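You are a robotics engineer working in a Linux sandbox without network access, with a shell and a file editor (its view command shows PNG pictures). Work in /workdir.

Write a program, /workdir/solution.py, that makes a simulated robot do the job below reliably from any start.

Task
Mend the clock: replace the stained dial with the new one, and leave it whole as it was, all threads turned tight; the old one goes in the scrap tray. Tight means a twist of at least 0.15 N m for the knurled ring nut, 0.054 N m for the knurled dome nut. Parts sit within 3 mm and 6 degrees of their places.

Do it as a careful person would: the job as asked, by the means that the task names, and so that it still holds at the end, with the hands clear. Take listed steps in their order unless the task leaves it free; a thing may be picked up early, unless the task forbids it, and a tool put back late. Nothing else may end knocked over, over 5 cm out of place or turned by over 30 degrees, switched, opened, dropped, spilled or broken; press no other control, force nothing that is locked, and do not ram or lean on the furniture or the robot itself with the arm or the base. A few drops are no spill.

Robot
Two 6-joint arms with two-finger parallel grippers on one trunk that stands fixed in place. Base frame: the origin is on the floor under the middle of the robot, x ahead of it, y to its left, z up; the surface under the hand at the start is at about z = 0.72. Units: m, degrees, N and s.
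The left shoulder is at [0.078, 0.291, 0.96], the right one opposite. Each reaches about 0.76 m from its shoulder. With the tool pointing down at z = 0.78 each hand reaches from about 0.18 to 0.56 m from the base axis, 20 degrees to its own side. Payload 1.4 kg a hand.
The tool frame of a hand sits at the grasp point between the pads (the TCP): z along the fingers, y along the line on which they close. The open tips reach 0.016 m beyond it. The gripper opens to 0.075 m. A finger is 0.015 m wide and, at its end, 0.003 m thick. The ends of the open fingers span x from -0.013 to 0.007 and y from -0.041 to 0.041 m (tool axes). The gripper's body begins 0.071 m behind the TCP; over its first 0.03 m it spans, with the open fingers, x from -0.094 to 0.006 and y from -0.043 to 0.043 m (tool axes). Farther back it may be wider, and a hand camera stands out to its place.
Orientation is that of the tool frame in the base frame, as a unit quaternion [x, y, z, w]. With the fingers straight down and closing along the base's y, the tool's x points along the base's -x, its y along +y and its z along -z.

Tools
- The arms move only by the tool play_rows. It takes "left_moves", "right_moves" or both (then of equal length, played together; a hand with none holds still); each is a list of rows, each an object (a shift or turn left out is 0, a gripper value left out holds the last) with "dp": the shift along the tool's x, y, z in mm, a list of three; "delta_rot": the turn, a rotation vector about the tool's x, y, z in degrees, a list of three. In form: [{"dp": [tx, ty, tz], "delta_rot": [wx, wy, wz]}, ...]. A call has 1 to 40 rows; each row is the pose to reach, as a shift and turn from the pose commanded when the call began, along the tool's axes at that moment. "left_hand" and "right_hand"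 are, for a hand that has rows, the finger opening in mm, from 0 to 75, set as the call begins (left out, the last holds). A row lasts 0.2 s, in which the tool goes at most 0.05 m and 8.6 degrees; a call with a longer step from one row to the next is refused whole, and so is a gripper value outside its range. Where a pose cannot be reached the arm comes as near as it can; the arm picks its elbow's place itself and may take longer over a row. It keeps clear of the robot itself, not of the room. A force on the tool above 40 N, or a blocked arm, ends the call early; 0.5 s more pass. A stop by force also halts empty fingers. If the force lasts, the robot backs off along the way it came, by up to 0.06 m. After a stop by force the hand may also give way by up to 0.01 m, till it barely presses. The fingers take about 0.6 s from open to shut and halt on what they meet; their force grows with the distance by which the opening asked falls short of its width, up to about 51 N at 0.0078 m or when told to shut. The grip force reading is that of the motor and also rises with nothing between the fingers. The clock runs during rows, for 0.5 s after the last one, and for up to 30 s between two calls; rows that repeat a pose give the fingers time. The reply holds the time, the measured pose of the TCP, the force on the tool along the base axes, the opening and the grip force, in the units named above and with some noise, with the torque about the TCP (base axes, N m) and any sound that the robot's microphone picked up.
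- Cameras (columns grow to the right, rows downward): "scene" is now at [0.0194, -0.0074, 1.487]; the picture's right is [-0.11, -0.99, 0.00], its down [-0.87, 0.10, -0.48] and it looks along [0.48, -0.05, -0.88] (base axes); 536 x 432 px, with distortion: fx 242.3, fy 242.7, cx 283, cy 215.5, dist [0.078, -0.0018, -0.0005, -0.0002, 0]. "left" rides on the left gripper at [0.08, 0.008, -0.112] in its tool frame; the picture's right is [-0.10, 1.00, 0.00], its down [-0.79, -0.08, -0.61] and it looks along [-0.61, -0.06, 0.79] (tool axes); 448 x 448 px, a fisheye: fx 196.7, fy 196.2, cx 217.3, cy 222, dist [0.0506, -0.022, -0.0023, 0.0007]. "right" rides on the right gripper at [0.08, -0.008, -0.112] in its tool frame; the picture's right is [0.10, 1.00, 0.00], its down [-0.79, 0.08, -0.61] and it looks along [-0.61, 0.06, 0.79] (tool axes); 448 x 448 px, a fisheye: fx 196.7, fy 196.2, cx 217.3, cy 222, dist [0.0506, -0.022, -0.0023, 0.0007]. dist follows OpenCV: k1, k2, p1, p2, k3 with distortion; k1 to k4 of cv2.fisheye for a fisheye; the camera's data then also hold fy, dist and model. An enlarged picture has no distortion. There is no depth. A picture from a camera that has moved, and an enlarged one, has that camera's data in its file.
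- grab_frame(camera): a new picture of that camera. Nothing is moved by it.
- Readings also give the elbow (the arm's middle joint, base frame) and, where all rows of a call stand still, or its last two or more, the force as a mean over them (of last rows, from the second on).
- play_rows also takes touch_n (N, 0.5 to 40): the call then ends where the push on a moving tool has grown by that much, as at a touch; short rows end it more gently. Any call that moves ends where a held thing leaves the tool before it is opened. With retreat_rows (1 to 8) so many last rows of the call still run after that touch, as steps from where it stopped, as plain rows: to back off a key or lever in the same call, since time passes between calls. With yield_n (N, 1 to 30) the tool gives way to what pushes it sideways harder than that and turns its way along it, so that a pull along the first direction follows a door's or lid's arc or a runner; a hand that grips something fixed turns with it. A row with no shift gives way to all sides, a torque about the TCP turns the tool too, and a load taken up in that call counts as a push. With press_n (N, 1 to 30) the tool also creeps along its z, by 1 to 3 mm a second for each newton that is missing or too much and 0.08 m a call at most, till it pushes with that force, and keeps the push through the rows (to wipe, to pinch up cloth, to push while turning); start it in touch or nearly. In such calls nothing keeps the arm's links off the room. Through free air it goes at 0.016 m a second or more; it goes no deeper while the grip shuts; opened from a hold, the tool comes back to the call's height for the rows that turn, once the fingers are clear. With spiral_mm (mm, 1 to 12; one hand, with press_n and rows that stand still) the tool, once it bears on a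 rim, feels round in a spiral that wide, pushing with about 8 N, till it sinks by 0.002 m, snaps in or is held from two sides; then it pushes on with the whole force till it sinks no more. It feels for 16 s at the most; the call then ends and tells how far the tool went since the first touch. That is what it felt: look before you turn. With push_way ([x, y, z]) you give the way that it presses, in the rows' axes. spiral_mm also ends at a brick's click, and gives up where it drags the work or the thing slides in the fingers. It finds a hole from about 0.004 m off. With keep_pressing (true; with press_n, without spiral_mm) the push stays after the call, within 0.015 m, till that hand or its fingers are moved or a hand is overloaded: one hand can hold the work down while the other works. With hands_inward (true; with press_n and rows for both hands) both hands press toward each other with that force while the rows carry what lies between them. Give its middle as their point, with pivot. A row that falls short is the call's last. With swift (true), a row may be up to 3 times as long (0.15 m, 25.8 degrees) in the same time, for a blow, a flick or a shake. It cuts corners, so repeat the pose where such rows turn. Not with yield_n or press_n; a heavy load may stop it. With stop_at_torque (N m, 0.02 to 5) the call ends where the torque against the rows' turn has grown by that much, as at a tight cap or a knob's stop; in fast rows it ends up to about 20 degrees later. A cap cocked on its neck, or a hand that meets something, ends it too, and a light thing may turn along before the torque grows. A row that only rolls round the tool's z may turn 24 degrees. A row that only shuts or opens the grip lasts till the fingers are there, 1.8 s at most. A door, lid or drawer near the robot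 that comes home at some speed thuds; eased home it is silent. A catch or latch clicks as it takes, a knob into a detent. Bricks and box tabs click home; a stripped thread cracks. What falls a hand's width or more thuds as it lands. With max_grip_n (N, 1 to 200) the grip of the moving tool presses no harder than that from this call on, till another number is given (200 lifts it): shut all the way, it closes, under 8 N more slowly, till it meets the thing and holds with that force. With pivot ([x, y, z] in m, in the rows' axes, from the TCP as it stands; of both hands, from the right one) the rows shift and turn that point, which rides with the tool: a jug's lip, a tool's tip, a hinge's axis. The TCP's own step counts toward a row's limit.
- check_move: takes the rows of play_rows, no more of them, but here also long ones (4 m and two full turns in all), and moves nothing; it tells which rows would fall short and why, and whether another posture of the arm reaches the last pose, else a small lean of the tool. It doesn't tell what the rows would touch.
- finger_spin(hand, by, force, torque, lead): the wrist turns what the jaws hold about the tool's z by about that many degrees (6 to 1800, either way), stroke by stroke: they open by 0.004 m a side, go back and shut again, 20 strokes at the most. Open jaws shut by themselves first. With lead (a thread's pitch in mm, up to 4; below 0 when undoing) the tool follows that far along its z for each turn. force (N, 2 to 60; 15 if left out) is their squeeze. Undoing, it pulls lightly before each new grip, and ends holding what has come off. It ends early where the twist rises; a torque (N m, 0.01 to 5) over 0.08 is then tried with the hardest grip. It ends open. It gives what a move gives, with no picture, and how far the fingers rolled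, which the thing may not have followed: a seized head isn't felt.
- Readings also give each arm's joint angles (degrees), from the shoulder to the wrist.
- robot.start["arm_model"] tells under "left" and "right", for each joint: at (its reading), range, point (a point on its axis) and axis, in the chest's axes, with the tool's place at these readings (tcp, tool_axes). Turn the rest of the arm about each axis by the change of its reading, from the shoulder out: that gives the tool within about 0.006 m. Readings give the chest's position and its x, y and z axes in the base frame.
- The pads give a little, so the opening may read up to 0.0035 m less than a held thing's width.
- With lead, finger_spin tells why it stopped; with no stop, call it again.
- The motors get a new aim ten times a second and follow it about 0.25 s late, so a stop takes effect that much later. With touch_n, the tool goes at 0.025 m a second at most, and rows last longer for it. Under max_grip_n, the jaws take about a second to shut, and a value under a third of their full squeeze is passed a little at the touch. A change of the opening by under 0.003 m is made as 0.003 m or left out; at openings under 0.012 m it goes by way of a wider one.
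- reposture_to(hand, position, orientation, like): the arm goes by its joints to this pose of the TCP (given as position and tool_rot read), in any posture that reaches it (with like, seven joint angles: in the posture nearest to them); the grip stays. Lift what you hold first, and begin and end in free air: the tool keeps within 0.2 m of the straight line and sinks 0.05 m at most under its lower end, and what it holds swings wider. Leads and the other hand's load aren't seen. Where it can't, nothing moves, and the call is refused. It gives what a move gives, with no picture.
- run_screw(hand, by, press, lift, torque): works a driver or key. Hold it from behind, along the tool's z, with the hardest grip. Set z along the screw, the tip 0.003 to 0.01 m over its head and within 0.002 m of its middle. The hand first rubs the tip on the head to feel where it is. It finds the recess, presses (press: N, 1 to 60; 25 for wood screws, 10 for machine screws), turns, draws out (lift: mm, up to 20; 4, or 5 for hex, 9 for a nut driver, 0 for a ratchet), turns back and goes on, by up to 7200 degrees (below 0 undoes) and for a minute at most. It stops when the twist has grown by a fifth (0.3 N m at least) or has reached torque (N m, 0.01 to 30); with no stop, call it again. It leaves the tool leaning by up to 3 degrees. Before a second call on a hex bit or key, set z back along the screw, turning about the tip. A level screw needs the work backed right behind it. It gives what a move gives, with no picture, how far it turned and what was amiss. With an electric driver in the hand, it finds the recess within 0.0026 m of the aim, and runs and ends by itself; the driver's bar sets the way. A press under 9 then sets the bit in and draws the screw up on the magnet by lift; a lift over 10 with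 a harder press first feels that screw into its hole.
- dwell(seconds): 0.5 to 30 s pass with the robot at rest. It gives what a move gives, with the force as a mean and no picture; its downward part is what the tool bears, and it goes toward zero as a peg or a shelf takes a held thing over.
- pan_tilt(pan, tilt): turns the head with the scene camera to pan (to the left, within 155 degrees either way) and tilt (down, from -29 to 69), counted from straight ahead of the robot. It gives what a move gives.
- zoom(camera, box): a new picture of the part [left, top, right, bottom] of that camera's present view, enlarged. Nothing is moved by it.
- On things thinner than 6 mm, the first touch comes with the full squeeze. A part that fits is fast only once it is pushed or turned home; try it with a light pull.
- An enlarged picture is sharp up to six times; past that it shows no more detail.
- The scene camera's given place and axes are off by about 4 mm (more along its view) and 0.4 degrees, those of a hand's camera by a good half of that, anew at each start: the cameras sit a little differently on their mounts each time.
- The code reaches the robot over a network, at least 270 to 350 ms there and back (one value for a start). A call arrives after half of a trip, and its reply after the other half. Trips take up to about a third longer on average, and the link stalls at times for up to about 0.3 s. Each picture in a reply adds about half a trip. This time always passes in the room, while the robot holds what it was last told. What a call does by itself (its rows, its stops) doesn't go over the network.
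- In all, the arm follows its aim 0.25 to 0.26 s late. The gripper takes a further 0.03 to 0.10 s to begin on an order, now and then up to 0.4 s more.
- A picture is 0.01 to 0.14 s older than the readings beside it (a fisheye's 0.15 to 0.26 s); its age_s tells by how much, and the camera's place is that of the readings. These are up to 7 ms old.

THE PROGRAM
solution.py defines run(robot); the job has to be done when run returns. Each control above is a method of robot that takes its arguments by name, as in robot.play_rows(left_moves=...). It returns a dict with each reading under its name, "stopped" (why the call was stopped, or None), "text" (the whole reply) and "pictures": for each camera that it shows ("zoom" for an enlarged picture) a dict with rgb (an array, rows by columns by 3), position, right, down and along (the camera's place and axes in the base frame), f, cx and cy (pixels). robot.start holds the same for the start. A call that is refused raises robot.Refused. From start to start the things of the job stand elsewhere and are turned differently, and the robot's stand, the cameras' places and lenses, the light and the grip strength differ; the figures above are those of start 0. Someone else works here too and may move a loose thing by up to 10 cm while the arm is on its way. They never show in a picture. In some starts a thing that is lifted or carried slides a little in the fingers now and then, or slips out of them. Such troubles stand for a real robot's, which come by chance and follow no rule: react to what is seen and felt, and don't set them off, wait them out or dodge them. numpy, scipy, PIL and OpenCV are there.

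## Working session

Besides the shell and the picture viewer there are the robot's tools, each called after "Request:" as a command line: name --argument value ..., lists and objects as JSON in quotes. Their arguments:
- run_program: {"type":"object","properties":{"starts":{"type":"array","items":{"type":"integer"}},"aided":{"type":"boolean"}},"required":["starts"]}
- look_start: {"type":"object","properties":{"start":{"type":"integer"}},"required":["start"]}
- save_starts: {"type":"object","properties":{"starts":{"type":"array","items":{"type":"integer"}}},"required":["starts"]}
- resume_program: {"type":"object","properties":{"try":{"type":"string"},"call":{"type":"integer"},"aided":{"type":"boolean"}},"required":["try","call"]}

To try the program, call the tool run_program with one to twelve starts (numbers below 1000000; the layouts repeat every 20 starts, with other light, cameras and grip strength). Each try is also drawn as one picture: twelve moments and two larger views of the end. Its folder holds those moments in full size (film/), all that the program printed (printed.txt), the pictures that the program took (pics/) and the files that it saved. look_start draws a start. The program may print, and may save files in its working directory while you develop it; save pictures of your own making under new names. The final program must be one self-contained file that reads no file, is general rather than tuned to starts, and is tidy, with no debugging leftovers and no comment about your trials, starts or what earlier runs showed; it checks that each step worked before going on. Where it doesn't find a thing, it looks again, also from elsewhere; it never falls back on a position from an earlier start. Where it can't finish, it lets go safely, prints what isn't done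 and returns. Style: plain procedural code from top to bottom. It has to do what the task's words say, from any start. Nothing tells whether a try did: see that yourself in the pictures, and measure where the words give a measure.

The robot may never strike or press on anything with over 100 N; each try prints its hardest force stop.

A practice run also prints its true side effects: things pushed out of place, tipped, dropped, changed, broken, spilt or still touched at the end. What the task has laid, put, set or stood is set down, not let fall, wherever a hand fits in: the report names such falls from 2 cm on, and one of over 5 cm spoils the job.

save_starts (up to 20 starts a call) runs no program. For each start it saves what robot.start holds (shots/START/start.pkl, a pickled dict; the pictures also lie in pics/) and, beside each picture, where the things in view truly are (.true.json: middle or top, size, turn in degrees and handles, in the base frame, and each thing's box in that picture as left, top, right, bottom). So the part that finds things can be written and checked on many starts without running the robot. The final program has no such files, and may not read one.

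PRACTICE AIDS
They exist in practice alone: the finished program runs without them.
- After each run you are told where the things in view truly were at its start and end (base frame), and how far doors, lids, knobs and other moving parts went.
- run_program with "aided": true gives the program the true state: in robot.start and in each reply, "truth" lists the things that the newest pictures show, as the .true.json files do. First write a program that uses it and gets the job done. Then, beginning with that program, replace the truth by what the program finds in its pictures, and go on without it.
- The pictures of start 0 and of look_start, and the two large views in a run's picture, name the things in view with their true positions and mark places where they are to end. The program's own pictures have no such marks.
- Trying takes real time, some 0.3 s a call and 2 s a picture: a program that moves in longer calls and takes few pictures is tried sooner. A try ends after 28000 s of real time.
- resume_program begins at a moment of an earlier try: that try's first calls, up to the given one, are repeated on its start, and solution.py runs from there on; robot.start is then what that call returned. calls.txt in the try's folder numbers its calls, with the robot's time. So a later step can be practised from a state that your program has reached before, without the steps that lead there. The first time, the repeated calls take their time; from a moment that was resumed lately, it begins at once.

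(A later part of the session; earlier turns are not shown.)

View /workdir/pics/m0.png

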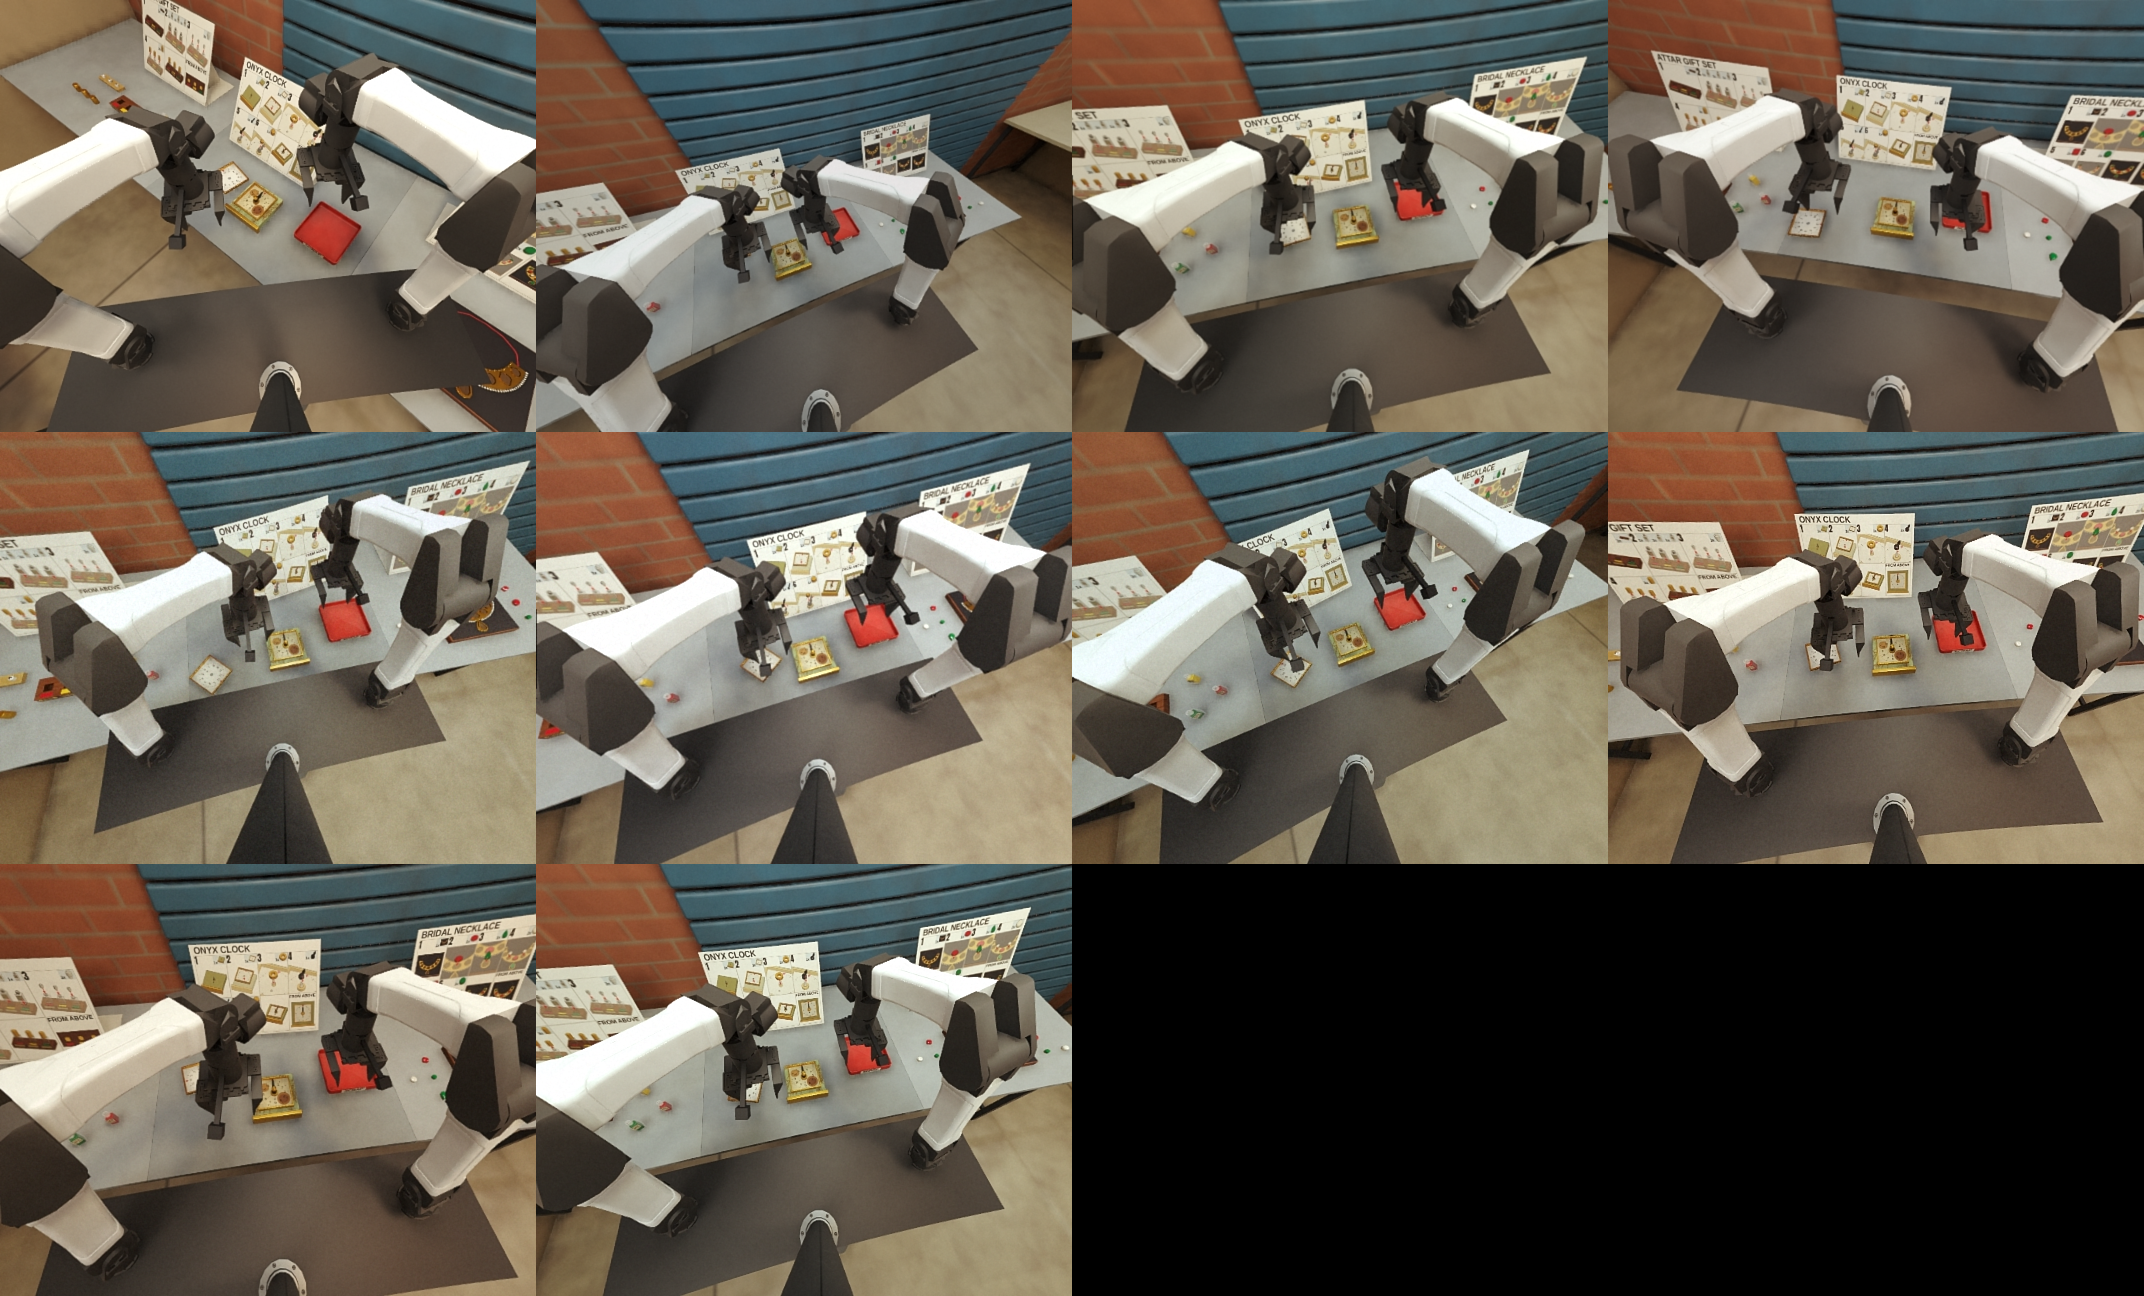

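```bash
cd /workdir; cat > solution.py <<'EOF'
import numpy as np
from PIL import Image
def run(robot):
    s=robot.start
    print(s['truth'])
    r=robot.zoom(camera='scene',box=[220,65,350,175])
    print(r.keys()); print(r['text'])
    for k,p in r['pictures'].items(): print(k,{a:(b if a!='rgb' else b.shape) for a,b in p.items()})
    r=robot.zoom(camera='scene',box=[220,70,290,130])
    r=robot.zoom(camera='scene',box=[280,70,350,130])
    r=robot.zoom(camera='scene',box=[220,115,290,175])
    r=robot.zoom(camera='scene',box=[280,115,350,175])
    r=robot.zoom(camera='scene',box=[250,185,322,245])
    r=robot.zoom(camera='scene',box=[165,195,237,255])
    r=robot.grab_frame(camera='left')
    print(r.keys()); print(r['text'])
    r=robot.play_rows(left_moves=[{'dp':[0,0,0]}])
    print(r.keys()); print(r['text'])
    print(r['pictures'].keys())
    print([x for x in dir(robot) if not x.startswith('_')])
EOF
```

```text
(no output)
```

Request:
run_program --starts '[3]' --aided true

```text
start 3: the program ran to its end; ended at 5 s after 9 calls; force stops 0; side effects: none; picture: runs/003_start3/film.png
truly, at the start (base frame, m): new dial middle [0.397, 0.371, 0.727], turned -177.0 degrees; knurled ring nut middle [0.47, 0.06, 0.757], turned -90.0 degrees; knurled dome nut middle [0.47, 0.06, 0.784], turned -90.0 degrees; stained dial middle [0.47, 0.06, 0.757], turned -90.0 degrees; scrap tray top [0.54, -0.2, 0.724], turned -90.0 degrees; onyx clock case middle [0.464, 0.06, 0.752], turned -90.0 degrees; scrap tray middle [0.54, -0.2, 0.734], turned -90.0 degrees; round gem middle [0.47, -0.41, 0.726], turned -90.0 degrees; rose attar vial middle [0.46, 0.545, 0.75], turned -78.0 degrees; drop gem middle [0.398, -0.479, 0.726], turned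 60.0 degrees
truly, at the end (base frame, m): new dial middle [0.397, 0.371, 0.727], turned -177.0 degrees; knurled ring nut middle [0.47, 0.06, 0.757], turned -90.0 degrees; knurled dome nut middle [0.47, 0.06, 0.784], turned -90.0 degrees; stained dial middle [0.47, 0.06, 0.757], turned -90.0 degrees; scrap tray top [0.54, -0.2, 0.724], turned -90.0 degrees; onyx clock case middle [0.464, 0.06, 0.752], turned -90.0 degrees; scrap tray middle [0.54, -0.2, 0.734], turned -90.0 degrees; round gem middle [0.47, -0.41, 0.726], turned -90.0 degrees; rose attar vial middle [0.46, 0.545, 0.75], turned -78.0 degrees; drop gem middle [0.398, -0.479, 0.726], turned 60.0 degrees
], 'size': [0.152, 0.152, 0.064], 'yaw': -90.0, 'tilt': 0, 'foot_top_z': [0.72, 0.784]}, {'name': 'scrap tray', 'centre': [0.54, -0.2, 0.734], 'size': [0.17, 0.17, 0.028], 'yaw': -90.0, 'tilt': 0, 'foot_top_z': [0.72, 0.748]}, {'name': 'round gem', 'centre': [0.47, -0.41, 0.726], 'size': [0.02, 0.02, 0.012], 'yaw': -90.0, 'tilt': 0, 'foot_top_z': [0.72, 0.733]}, {'name': 'rose attar vial', 'centre': [0.46, 0.545, 0.75], 'size': [0.024, 0.024, 0.06], 'yaw': -78.0, 'tilt': 0, 'foot_top_z': [0.72, 0.78]}, {'name': 'drop gem', 'centre': [0.398, -0.479, 0.726], 'size': [0.022, 0.032, 0.012], 'yaw': 60.0, 'tilt': 0, 'foot_top_z': [0.72, 0.733]}]
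dict_keys(['stopped', 'text', '4.10 times; it has an f, cx and cy of its own', 'truth', 'pictures'])
4.10 times; it has an f, cx and cy of its own
zoom {'position': array([0.0211, 0.0103, 1.4892]), 'right': array([ 0.151 , -0.9885,  0.    ]), 'down': array([-0.8513, -0.13  , -0.5083]), 'along': array([ 0.5025,  0.0768, -0.8612]), 'f': 968.6, 'cx': 259.8, 'cy': 598.3, 'age_s': 0.042, 'rgb': (434, 536, 3)}
dict_keys(['stopped', 'text', 'taken', 'truth', 'pictures'])
taken
dict_keys(['stopped', 'text', 'time_s', 'left_position', 'left_tool_rot', 'left_force', 'left_mean force', 'left_torque', 'left_finger_gap', 'left_grip_force', 'left_joint angles', 'left_elbow', 'right_position', 'right_tool_rot', 'right_force', 'right_mean force', 'right_torque', 'right_finger_gap', 'right_grip_force', 'right_joint angles', 'right_elbow', "left joints allow a turn about the tool's z of", 'chest position', 'chest axes', 'head pan, tilt', 'truth', 'pictures'])
time_s: 5.1
left_position: [0.3231, 0.2302, 0.9741]
left_tool_rot: [0.0, 1.0, 0.003, 0.005]
left_force: [0.1, 0.4, -0.4]
left_mean force: [0.09, -0.31, -0.34]
left_torque: [-0.01, 0.02, -0.02]
left_finger_gap: 0.075
left_grip_force: 0.1
left_joint angles: [13.0, 8.9, 0.0, 96.2, 74.4, 90.4, 13.0]
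left_elbow: [0.119, 0.2857, 1.2209]
right_position: [0.3171, -0.1008, 0.9463]
right_tool_rot: [-0.002, 1.0, 0.005, 0.0]
right_force: [0.2, -0.1, 0.2]
right_mean force: [0.11, 0.26, -0.12]
right_torque: [-0.03, 0.0, 0.02]
right_finger_gap: 0.075
right_grip_force: 0.0
right_joint angles: [33.3, 19.6, 0.0, 89.2, 70.9, 89.6, 33.1]
right_elbow: [0.151, -0.2399, 1.2089]
left joints allow a turn about the tool's z of: [140.0, -110.0]
chest position: [0.0001, 0.0001, 0.9598]
chest axes: [[1.0, 0.0, 0.0], [0.0, 1.0, 0.0], [0.0, 0.0, 1.0]]
head pan, tilt: [8.7, 59.4]
dict_keys([])
['Refused', 'start']
```

```bash
cd /workdir; ls -R runs/003_start3; cat runs/003_start3/calls.txt; python3 -c "
from PIL import Image
import glob
fs=sorted(glob.glob('runs/003_start3/pics/*zoom*.png'))
print(fs)
W=Image.new('RGB',(536*2,460*2))
for i,f in enumerate(fs[1:5]): W.paste(Image.open(f),((i%2)*536,(i//2)*460))
W.save('pics/a.png')
W=Image.new('RGB',(536*2,460))
for i,f in enumerate(fs[5:7]): W.paste(Image.open(f),((i%2)*536,(i//2)*460))
W.resize((536*4,920),Image.LANCZOS).save('pics/b.png')
"
```

```text
runs/003_start3:
calls.txt
film
film.png
pics
printed.txt
solution.py

runs/003_start3/film:
00_0s.png
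01_0s.png
02_0s.png
03_5s.png
04_5s.png
05_5s.png
06_5s.png
07_5s.png
08_5s.png
09_5s.png
10_5s.png
11_5s.png

runs/003_start3/pics:
000_left.json
000_left.png
000_right.json
000_right.png
000_scene.json
000_scene.png
001_zoom.json
001_zoom.png
002_zoom.json
002_zoom.png
003_zoom.json
003_zoom.png
004_zoom.json
004_zoom.png
005_zoom.json
005_zoom.png
006_zoom.json
006_zoom.png
007_zoom.json
007_zoom.png
008_left.json
008_left.png
1 0.2 s zoom
2 0.7 s zoom
3 1.2 s zoom
4 1.8 s zoom
5 2.3 s zoom
6 2.8 s zoom
7 3.4 s zoom
8 3.9 s grab_frame
9 5.1 s play_rows
['runs/003_start3/pics/001_zoom.png', 'runs/003_start3/pics/002_zoom.png', 'runs/003_start3/pics/003_zoom.png', 'runs/003_start3/pics/004_zoom.png', 'runs/003_start3/pics/005_zoom.png', 'runs/003_start3/pics/006_zoom.png', 'runs/003_start3/pics/007_zoom.png']
```

View /workdir/pics/a.png

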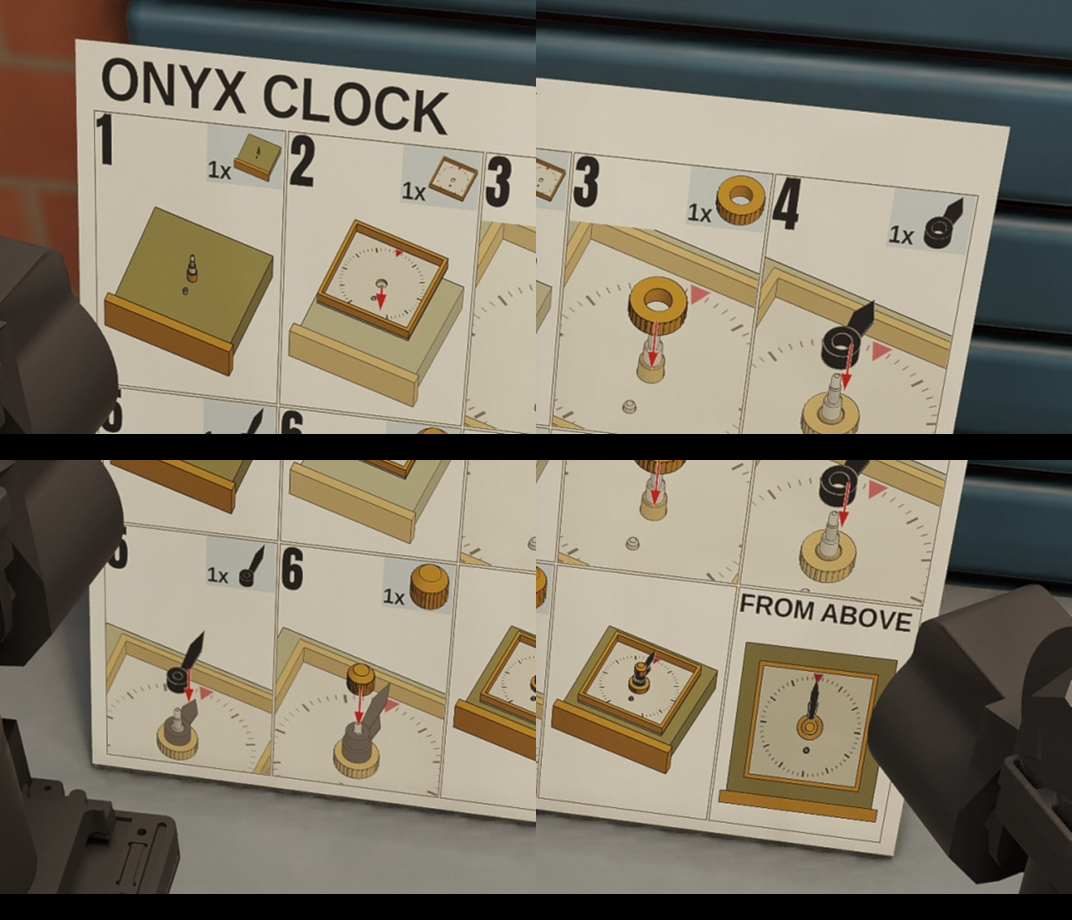

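View /workdir/pics/b.png

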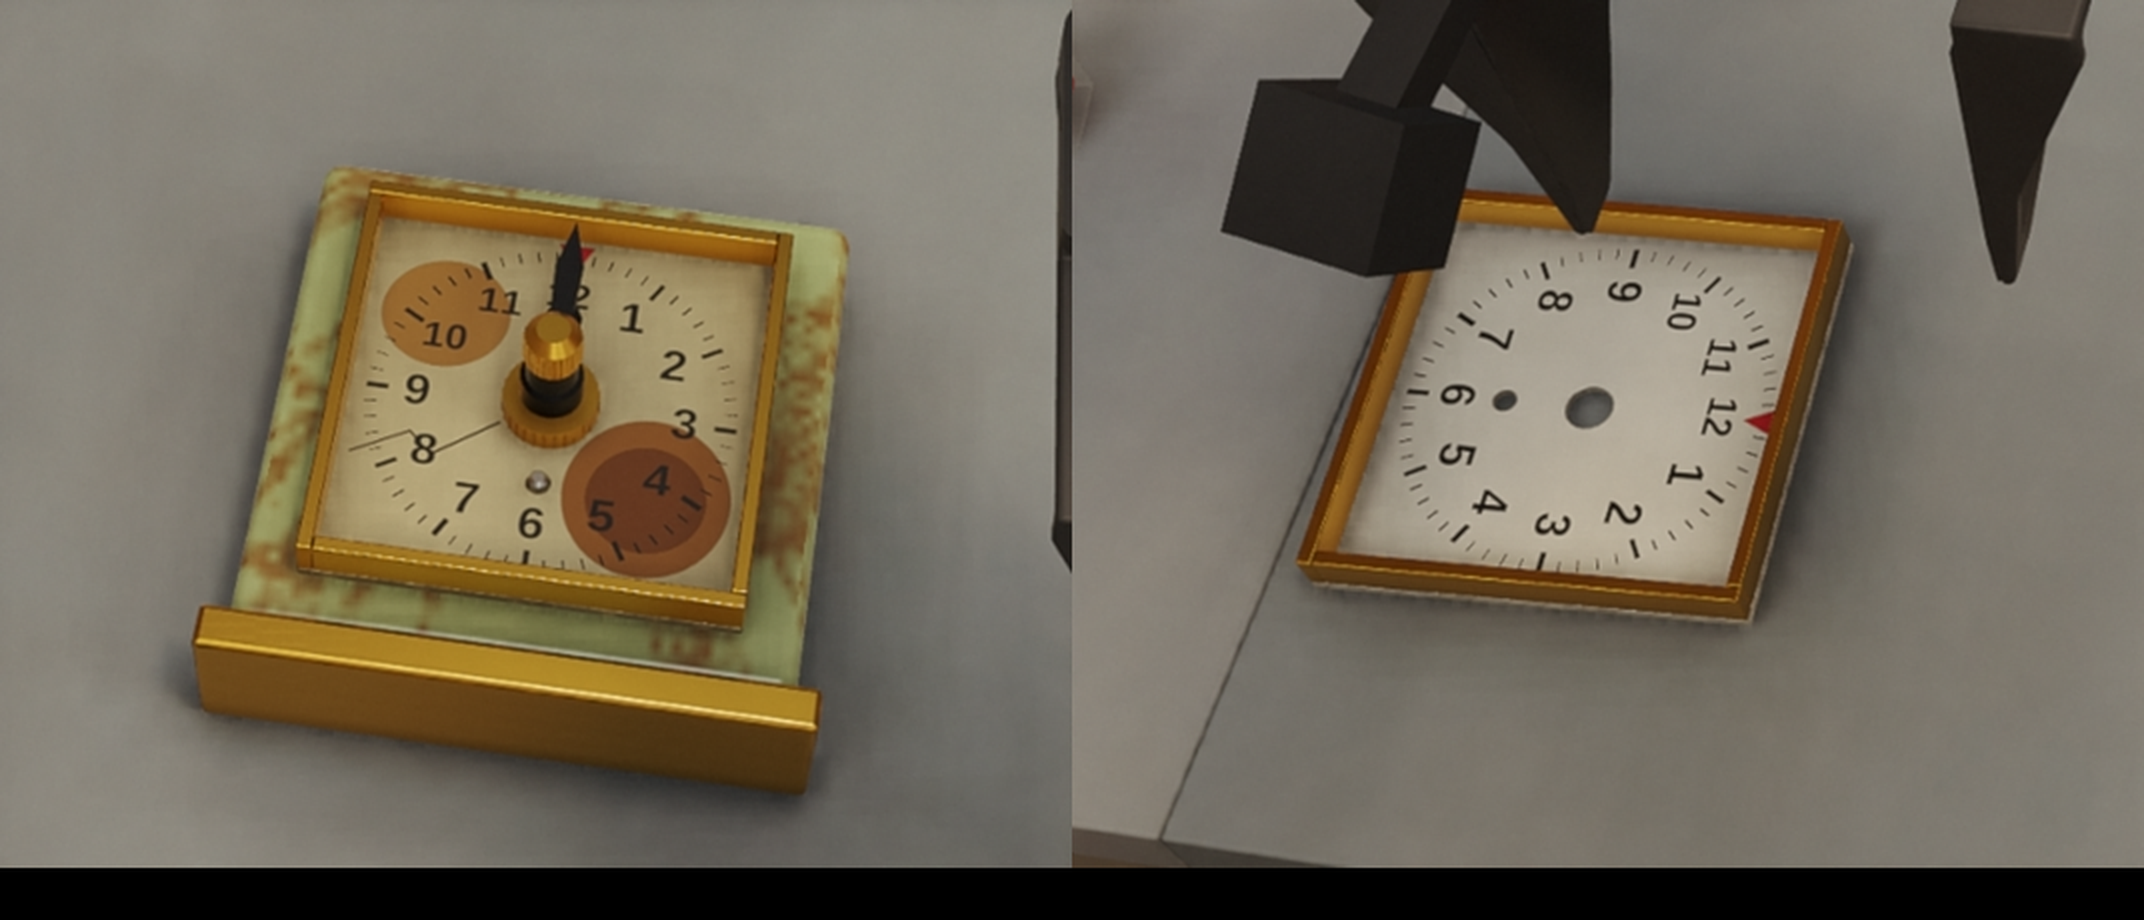

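```bash
mkdir -p /workdir/dev; cd /workdir/dev; cat > base0.py <<'EOF'
import numpy as np, pickle, cv2
from scipy.spatial.transform import Rotation as Rot
LOG=[]
class S: pass
def call(name, **kw):
    r=getattr(S.robot,name)(**kw)
    LOG.append((name,kw,r))
    if 'left_position' in r: S.last=r
    return r
def save():
    pickle.dump(LOG,open('log.pkl','wb'))
def T(R,p):
    M=np.eye(4); M[:3,:3]=R; M[:3,3]=p; return M
def pose(h):
    return T(Rot.from_quat(S.last[h+'_tool_rot']).as_matrix(),S.last[h+'_position'])
def down(yaw=0,pitch=0,roll=0):
    return Rot.from_euler('z',yaw,degrees=True).as_matrix()@np.diag([-1.,1,-1])@Rot.from_euler('yx',[pitch,roll],degrees=True).as_matrix()
def init(robot):
    S.robot=robot; S.last=robot.start; LOG.append(('start',{},robot.start))
    S.cmd={h:pose(h) for h in ('left','right')}
def go(h,G,step=0.03,rs=8,hold=0,grip=None,**kw):
    D=np.linalg.inv(S.cmd[h])@G
    rv=Rot.from_matrix(D[:3,:3]).as_rotvec(degrees=True); dp=D[:3,3]
    n=int(max(1,np.ceil(np.linalg.norm(dp)/step),np.ceil(np.linalg.norm(rv)/rs)))
    rows=[{'dp':list(map(float,dp*1000*min(1,(i+1)/n))),'delta_rot':list(map(float,rv*min(1,(i+1)/n)))} for i in range(n+hold)]
    kw[h+'_moves']=rows
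    if grip is not None: kw[h+'_hand']=grip
    r=call('play_rows',**kw)
    S.cmd[h]=G.copy()
    E=pose(h)
    print(h,'t',r['time_s'],'cmd',np.round(G[:3,3]*1000,1),'err',np.round((E[:3,3]-G[:3,3])*1000,1),'rot',np.round(Rot.from_matrix(E[:3,:3]@G[:3,:3].T).as_rotvec(degrees=True),2),'F',r[h+'_force'],'gap',r[h+'_finger_gap'],r['stopped'])
    return r
EOF
cat > e1.py <<'EOF'
def run(robot):
    init(robot)
    c=np.array([0.42,-0.09,0.753])
    go('left',T(down(0),[0.33,0.25,0.95]))
    go('right',T(down(0),c+[0,0,0.15]))
    call('grab_frame',camera='right')
    go('right',T(down(0),c+[0,0,0.08]))
    call('grab_frame',camera='right')
    call('zoom',camera='right',box=[120,90,320,290])
    call('zoom',camera='right',box=[180,170,260,250])
    go('right',T(down(0),c+[0,0,0.08]),hold=4,grip=20)
    call('zoom',camera='right',box=[120,90,320,290])
    call('zoom',camera='right',box=[180,170,260,250])
    go('right',T(down(0),c+[0,0,0.08]),hold=4,grip=0)
    call('zoom',camera='right',box=[180,170,260,250])
    for ax in range(3):
        for d in [1,2,3,4,5,6,5,4,3,2,1,0]:
            v=np.zeros(3); v[ax]=d*0.001
            go('right',T(down(0),c+[0,0,0.08]+v))
    go('left',T(down(-90,-20),[0.42,0.05,0.85]))
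    call('grab_frame',camera='left')
    call('grab_frame',camera='scene')
    save()
EOF
cat base0.py e1.py > ../solution.py
```

```text
(no output)
```

Request:
run_program --starts '[2]'

```text
start 2: the program ran to its end; ended at 55 s after 51 calls; force stops 0; side effects: none; picture: runs/004_start2/film.png
truly, at the start (base frame, m): new dial middle [0.442, 0.132, 0.727], turned 98.0 degrees; knurled ring nut middle [0.42, -0.09, 0.757], turned -90.0 degrees; hour hand middle [0.432, -0.09, 0.765], turned -90.0 degrees; minute hand middle [0.439, -0.09, 0.774], turned -90.0 degrees; knurled dome nut middle [0.42, -0.09, 0.784], turned -90.0 degrees; stained dial middle [0.42, -0.09, 0.757], turned -90.0 degrees; scrap tray top [0.49, -0.35, 0.724], turned -90.0 degrees; onyx clock case middle [0.414, -0.09, 0.752], turned -90.0 degrees; scrap tray middle [0.49, -0.35, 0.734], turned -90.0 degrees; rose attar vial middle [0.41, 0.395, 0.75], turned -78.0 degrees; leaflet middle [0.691, 0.013, 0.853], turned -85.0 degrees; round gem middle [0.42, -0.56, 0.726], turned -90.0 degrees; khus attar vial middle [0.36, 0.475, 0.75], turned -55.0 degrees
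truly, at the end (base frame, m): new dial middle [0.442, 0.132, 0.727], turned 98.0 degrees; knurled ring nut middle [0.42, -0.09, 0.757], turned -90.0 degrees; hour hand middle [0.432, -0.09, 0.765], turned -90.0 degrees; minute hand middle [0.439, -0.09, 0.774], turned -90.0 degrees; knurled dome nut middle [0.42, -0.09, 0.784], turned -90.0 degrees; stained dial middle [0.42, -0.09, 0.757], turned -90.0 degrees; scrap tray top [0.49, -0.35, 0.724], turned -90.0 degrees; onyx clock case middle [0.414, -0.09, 0.752], turned -90.0 degrees; leaflet middle [0.691, 0.013, 0.853], turned -85.0 degrees; scrap tray middle [0.49, -0.35, 0.734], turned -90.0 degrees; jasmine attar vial middle [0.49, 0.475, 0.75], turned -110.0 degrees
-87. 833.] err [-1.7 -1.5 -2.2] rot [0.   0.46 0.23] F [1.4, -0.4, -1.0] gap 0.0 None
right t 29.8 cmd [420. -86. 833.] err [-2.6 -1.3 -2.4] rot [-0.11  0.57  0.34] F [-0.3, -0.1, 0.5] gap 0.0 None
right t 30.8 cmd [420. -85. 833.] err [-2.8 -1.8 -2.3] rot [0.   0.57 0.34] F [-1.6, -2.2, -0.6] gap 0.0 None
right t 31.8 cmd [420. -84. 833.] err [-0.8 -1.6 -0.2] rot [0.11 0.11 0.34] F [-2.0, -1.2, -0.1] gap 0.0 None
right t 32.8 cmd [420. -85. 833.] err [-0.6 -0.2 -0.3] rot [0.23 0.11 0.34] F [-0.6, -1.3, -0.3] gap 0.0 None
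right t 33.9 cmd [420. -86. 833.] err [-0.4  0.6 -0.2] rot [0.23 0.11 0.34] F [0.7, 0.6, 0.9] gap 0.0 None
right t 35.0 cmd [420. -87. 833.] err [-0.4  1.4 -0.3] rot [0.23 0.11 0.34] F [0.5, -0.5, 0.0] gap 0.0 None
right t 36.0 cmd [420. -88. 833.] err [-0.5  1.7 -0.8] rot [0.23 0.11 0.34] F [1.9, 2.2, 0.3] gap 0.0 None
right t 37.0 cmd [420. -89. 833.] err [-0.7  1.3 -1.8] rot [0.   0.34 0.11] F [0.4, 0.3, 0.0] gap 0.0 None
right t 38.1 cmd [420. -90. 833.] err [-1.6  1.9 -2. ] rot [0.   0.46 0.11] F [1.6, 1.3, -0.4] gap 0.0 None
right t 39.1 cmd [420. -90. 834.] err [-1.8  1.8 -3. ] rot [0.   0.46 0.11] F [0.8, -0.2, -0.3] gap 0.0 None
right t 40.1 cmd [420. -90. 835.] err [-1.8  1.7 -3.9] rot [-0.11  0.46  0.11] F [1.5, 1.3, -0.5] gap 0.0 None
right t 41.2 cmd [420. -90. 836.] err [-1.8  1.7 -4.9] rot [-0.11  0.46  0.11] F [1.3, 1.3, -1.5] gap 0.0 None
right t 42.2 cmd [420. -90. 837.] err [-2.   1.4 -5.9] rot [-0.11  0.57  0.11] F [-1.3, 0.5, -0.7] gap 0.0 None
right t 43.2 cmd [420. -90. 838.] err [-2.3  1.2 -6.7] rot [-0.11  0.57  0.11] F [0.6, 0.4, -0.6] gap 0.0 None
right t 44.3 cmd [420. -90. 839.] err [-2.   0.7 -7.4] rot [-0.11  0.57  0.11] F [3.9, 2.2, 0.0] gap 0.0 None
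right t 45.3 cmd [420. -90. 838.] err [-1.6  0.6 -6.7] rot [-0.11  0.57  0.11] F [0.6, 1.5, -0.6] gap 0.0 None
right t 46.4 cmd [420. -90. 837.] err [-1.6  0.6 -5.7] rot [-0.11  0.57  0.11] F [1.0, 1.3, 0.0] gap 0.0 None
right t 47.4 cmd [420. -90. 836.] err [-1.5  0.7 -4.8] rot [-0.11  0.46  0.11] F [1.0, 1.8, -0.8] gap 0.0 None
right t 48.5 cmd [420. -90. 835.] err [-1.3  1.3 -3.7] rot [0.   0.34 0.23] F [3.8, 2.9, -0.2] gap 0.0 None
right t 49.5 cmd [420. -90. 834.] err [-1.9  1.5 -3.3] rot [-0.11  0.57  0.23] F [-1.9, -0.6, -0.6] gap 0.0 None
right t 50.6 cmd [420. -90. 833.] err [-1.6  1.6 -2.5] rot [0.   0.46 0.23] F [3.6, 2.0, -0.7] gap 0.0 None
left t 53.8 cmd [420.  50. 850.] err [-0.7  7.3  0.5] rot [0.7  0.19 0.62] F [-4.1, 1.5, -0.6] gap 0.075 None
```

```bash
cd /workdir; ls runs/004_start2 runs/004_start2/pics; head -24 runs/004_start2/printed.txt; cat > dev/mont.py <<'EOF'
import sys
from PIL import Image, ImageDraw
def mont(fs,out,cols=3,w=None):
    ims=[Image.open(f).convert('RGB') for f in fs]
    if w: ims=[i.resize((w,int(i.height*w/i.width)),Image.LANCZOS) for i in ims]
    cw=max(i.width for i in ims); ch=max(i.height for i in ims)
    W=Image.new('RGB',(cw*min(cols,len(ims)),ch*((len(ims)+cols-1)//cols)))
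    for k,(i,f) in enumerate(zip(ims,fs)):
        ImageDraw.Draw(i).text((3,3),f.split('/')[-1],fill=(0,255,0))
        W.paste(i,((k%cols)*cw,(k//cols)*ch))
    W.save(out)
if __name__=='__main__':
    mont(sys.argv[3:],'/workdir/pics/a.png',int(sys.argv[1]),int(sys.argv[2]) or None)
EOF
python3 dev/mont.py 3 0 $(ls runs/004_start2/pics/*.png | tail -n +4)
```

```text
runs/004_start2:
calls.txt
film
film.png
log.pkl
pics
printed.txt
solution.py

runs/004_start2/pics:
000_left.json
000_left.png
000_right.json
000_right.png
000_scene.json
000_scene.png
003_right.json
003_right.png
006_right.json
006_right.png
007_zoom.json
007_zoom.png
008_zoom.json
008_zoom.png
010_zoom.json
010_zoom.png
011_zoom.json
011_zoom.png
014_zoom.json
014_zoom.png
059_left.json
059_left.png
060_scene.json
060_scene.png
left t 1.9 cmd [330. 250. 950.] err [ 1.5  1.4 -4.5] rot [0.   0.23 0.34] F [1.8, -0.5, 0.8] gap 0.075 None
right t 4.0 cmd [420. -90. 903.] err [-2.6 -0.9  6.1] rot [ 0.57 -0.46  0.23] F [-4.6, -3.4, -1.3] gap 0.075 None
right t 5.9 cmd [420. -90. 833.] err [1.8 1.5 8.9] rot [ 0.69 -0.69  0.23] F [1.2, 1.1, 0.7] gap 0.075 None
right t 9.6 cmd [420. -90. 833.] err [1.2 1.3 6.9] rot [ 0.46 -0.57  0.23] F [-0.2, -0.5, 1.6] gap 0.0196 None
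right t 12.6 cmd [420. -90. 833.] err [1.3 1.3 6.9] rot [ 0.46 -0.57  0.23] F [-0.7, 0.5, 0.8] gap 0.0 None
right t 14.1 cmd [421. -90. 833.] err [ 0.5 -0.2  5.7] rot [ 0.46 -0.34  0.11] F [-1.7, -0.5, 0.1] gap 0.0 None
right t 15.1 cmd [422. -90. 833.] err [-0.8 -0.2  4.7] rot [ 0.46 -0.34  0.11] F [-1.1, -0.7, 0.1] gap 0.0 None
right t 16.1 cmd [423. -90. 833.] err [-2.4 -0.5  2.9] rot [ 0.34 -0.11  0.11] F [-3.0, -2.3, 0.0] gap 0.0 None
right t 17.2 cmd [424. -90. 833.] err [-2.2 -0.9  2.2] rot [ 0.34 -0.11  0.  ] F [-2.8, -1.1, -0.9] gap 0.0 None
right t 18.4 cmd [425. -90. 833.] err [-1.5  0.6  2.3] rot [ 0.46 -0.34  0.11] F [-2.9, -0.8, 0.1] gap 0.0 None
right t 19.4 cmd [426. -90. 833.] err [-0.9  1.2  2.1] rot [ 0.46 -0.34  0.  ] F [-2.7, -1.4, 0.3] gap 0.0 None
right t 20.5 cmd [425. -90. 833.] err [0.3 1.3 2.2] rot [ 0.57 -0.46  0.  ] F [-1.4, -0.2, 0.6] gap 0.0 None
right t 21.5 cmd [424. -90. 833.] err [1.  2.2 2.2] rot [ 0.46 -0.57  0.11] F [2.5, 1.9, 0.6] gap 0.0 None
right t 22.5 cmd [423. -90. 833.] err [1.9 1.8 2.1] rot [ 0.46 -0.46  0.11] F [0.7, 0.9, -0.6] gap 0.0 None
right t 23.6 cmd [422. -90. 833.] err [1.6 1.7 1.4] rot [ 0.34 -0.34  0.11] F [2.0, 1.0, 0.4] gap 0.0 None
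right t 24.6 cmd [421. -90. 833.] err [1.2 1.5 0.6] rot [ 0.23 -0.11  0.23] F [1.1, 1.5, 0.2] gap 0.0 None
right t 25.6 cmd [420. -90. 833.] err [-0.2  0.4 -1.4] rot [0.   0.34 0.23] F [2.2, 1.2, 0.1] gap 0.0 None
right t 26.6 cmd [420. -89. 833.] err [-0.9 -0.6 -2.2] rot [0.   0.34 0.23] F [2.9, 1.2, 0.9] gap 0.0 None
right t 27.7 cmd [420. -88. 833.] err [-1.4 -1.  -2.3] rot [0.   0.46 0.23] F [0.0, -1.5, -0.2] gap 0.0 None
right t 28.7 cmd [420. -87. 833.] err [-1.7 -1.5 -2.2] rot [0.   0.46 0.23] F [1.4, -0.4, -1.0] gap 0.0 None
right t 29.8 cmd [420. -86. 833.] err [-2.6 -1.3 -2.4] rot [-0.11  0.57  0.34] F [-0.3, -0.1, 0.5] gap 0.0 None
right t 30.8 cmd [420. -85. 833.] err [-2.8 -1.8 -2.3] rot [0.   0.57 0.34] F [-1.6, -2.2, -0.6] gap 0.0 None
right t 31.8 cmd [420. -84. 833.] err [-0.8 -1.6 -0.2] rot [0.11 0.11 0.34] F [-2.0, -1.2, -0.1] gap 0.0 None
right t 32.8 cmd [420. -85. 833.] err [-0.6 -0.2 -0.3] rot [0.23 0.11 0.34] F [-0.6, -1.3, -0.3] gap 0.0 None
```

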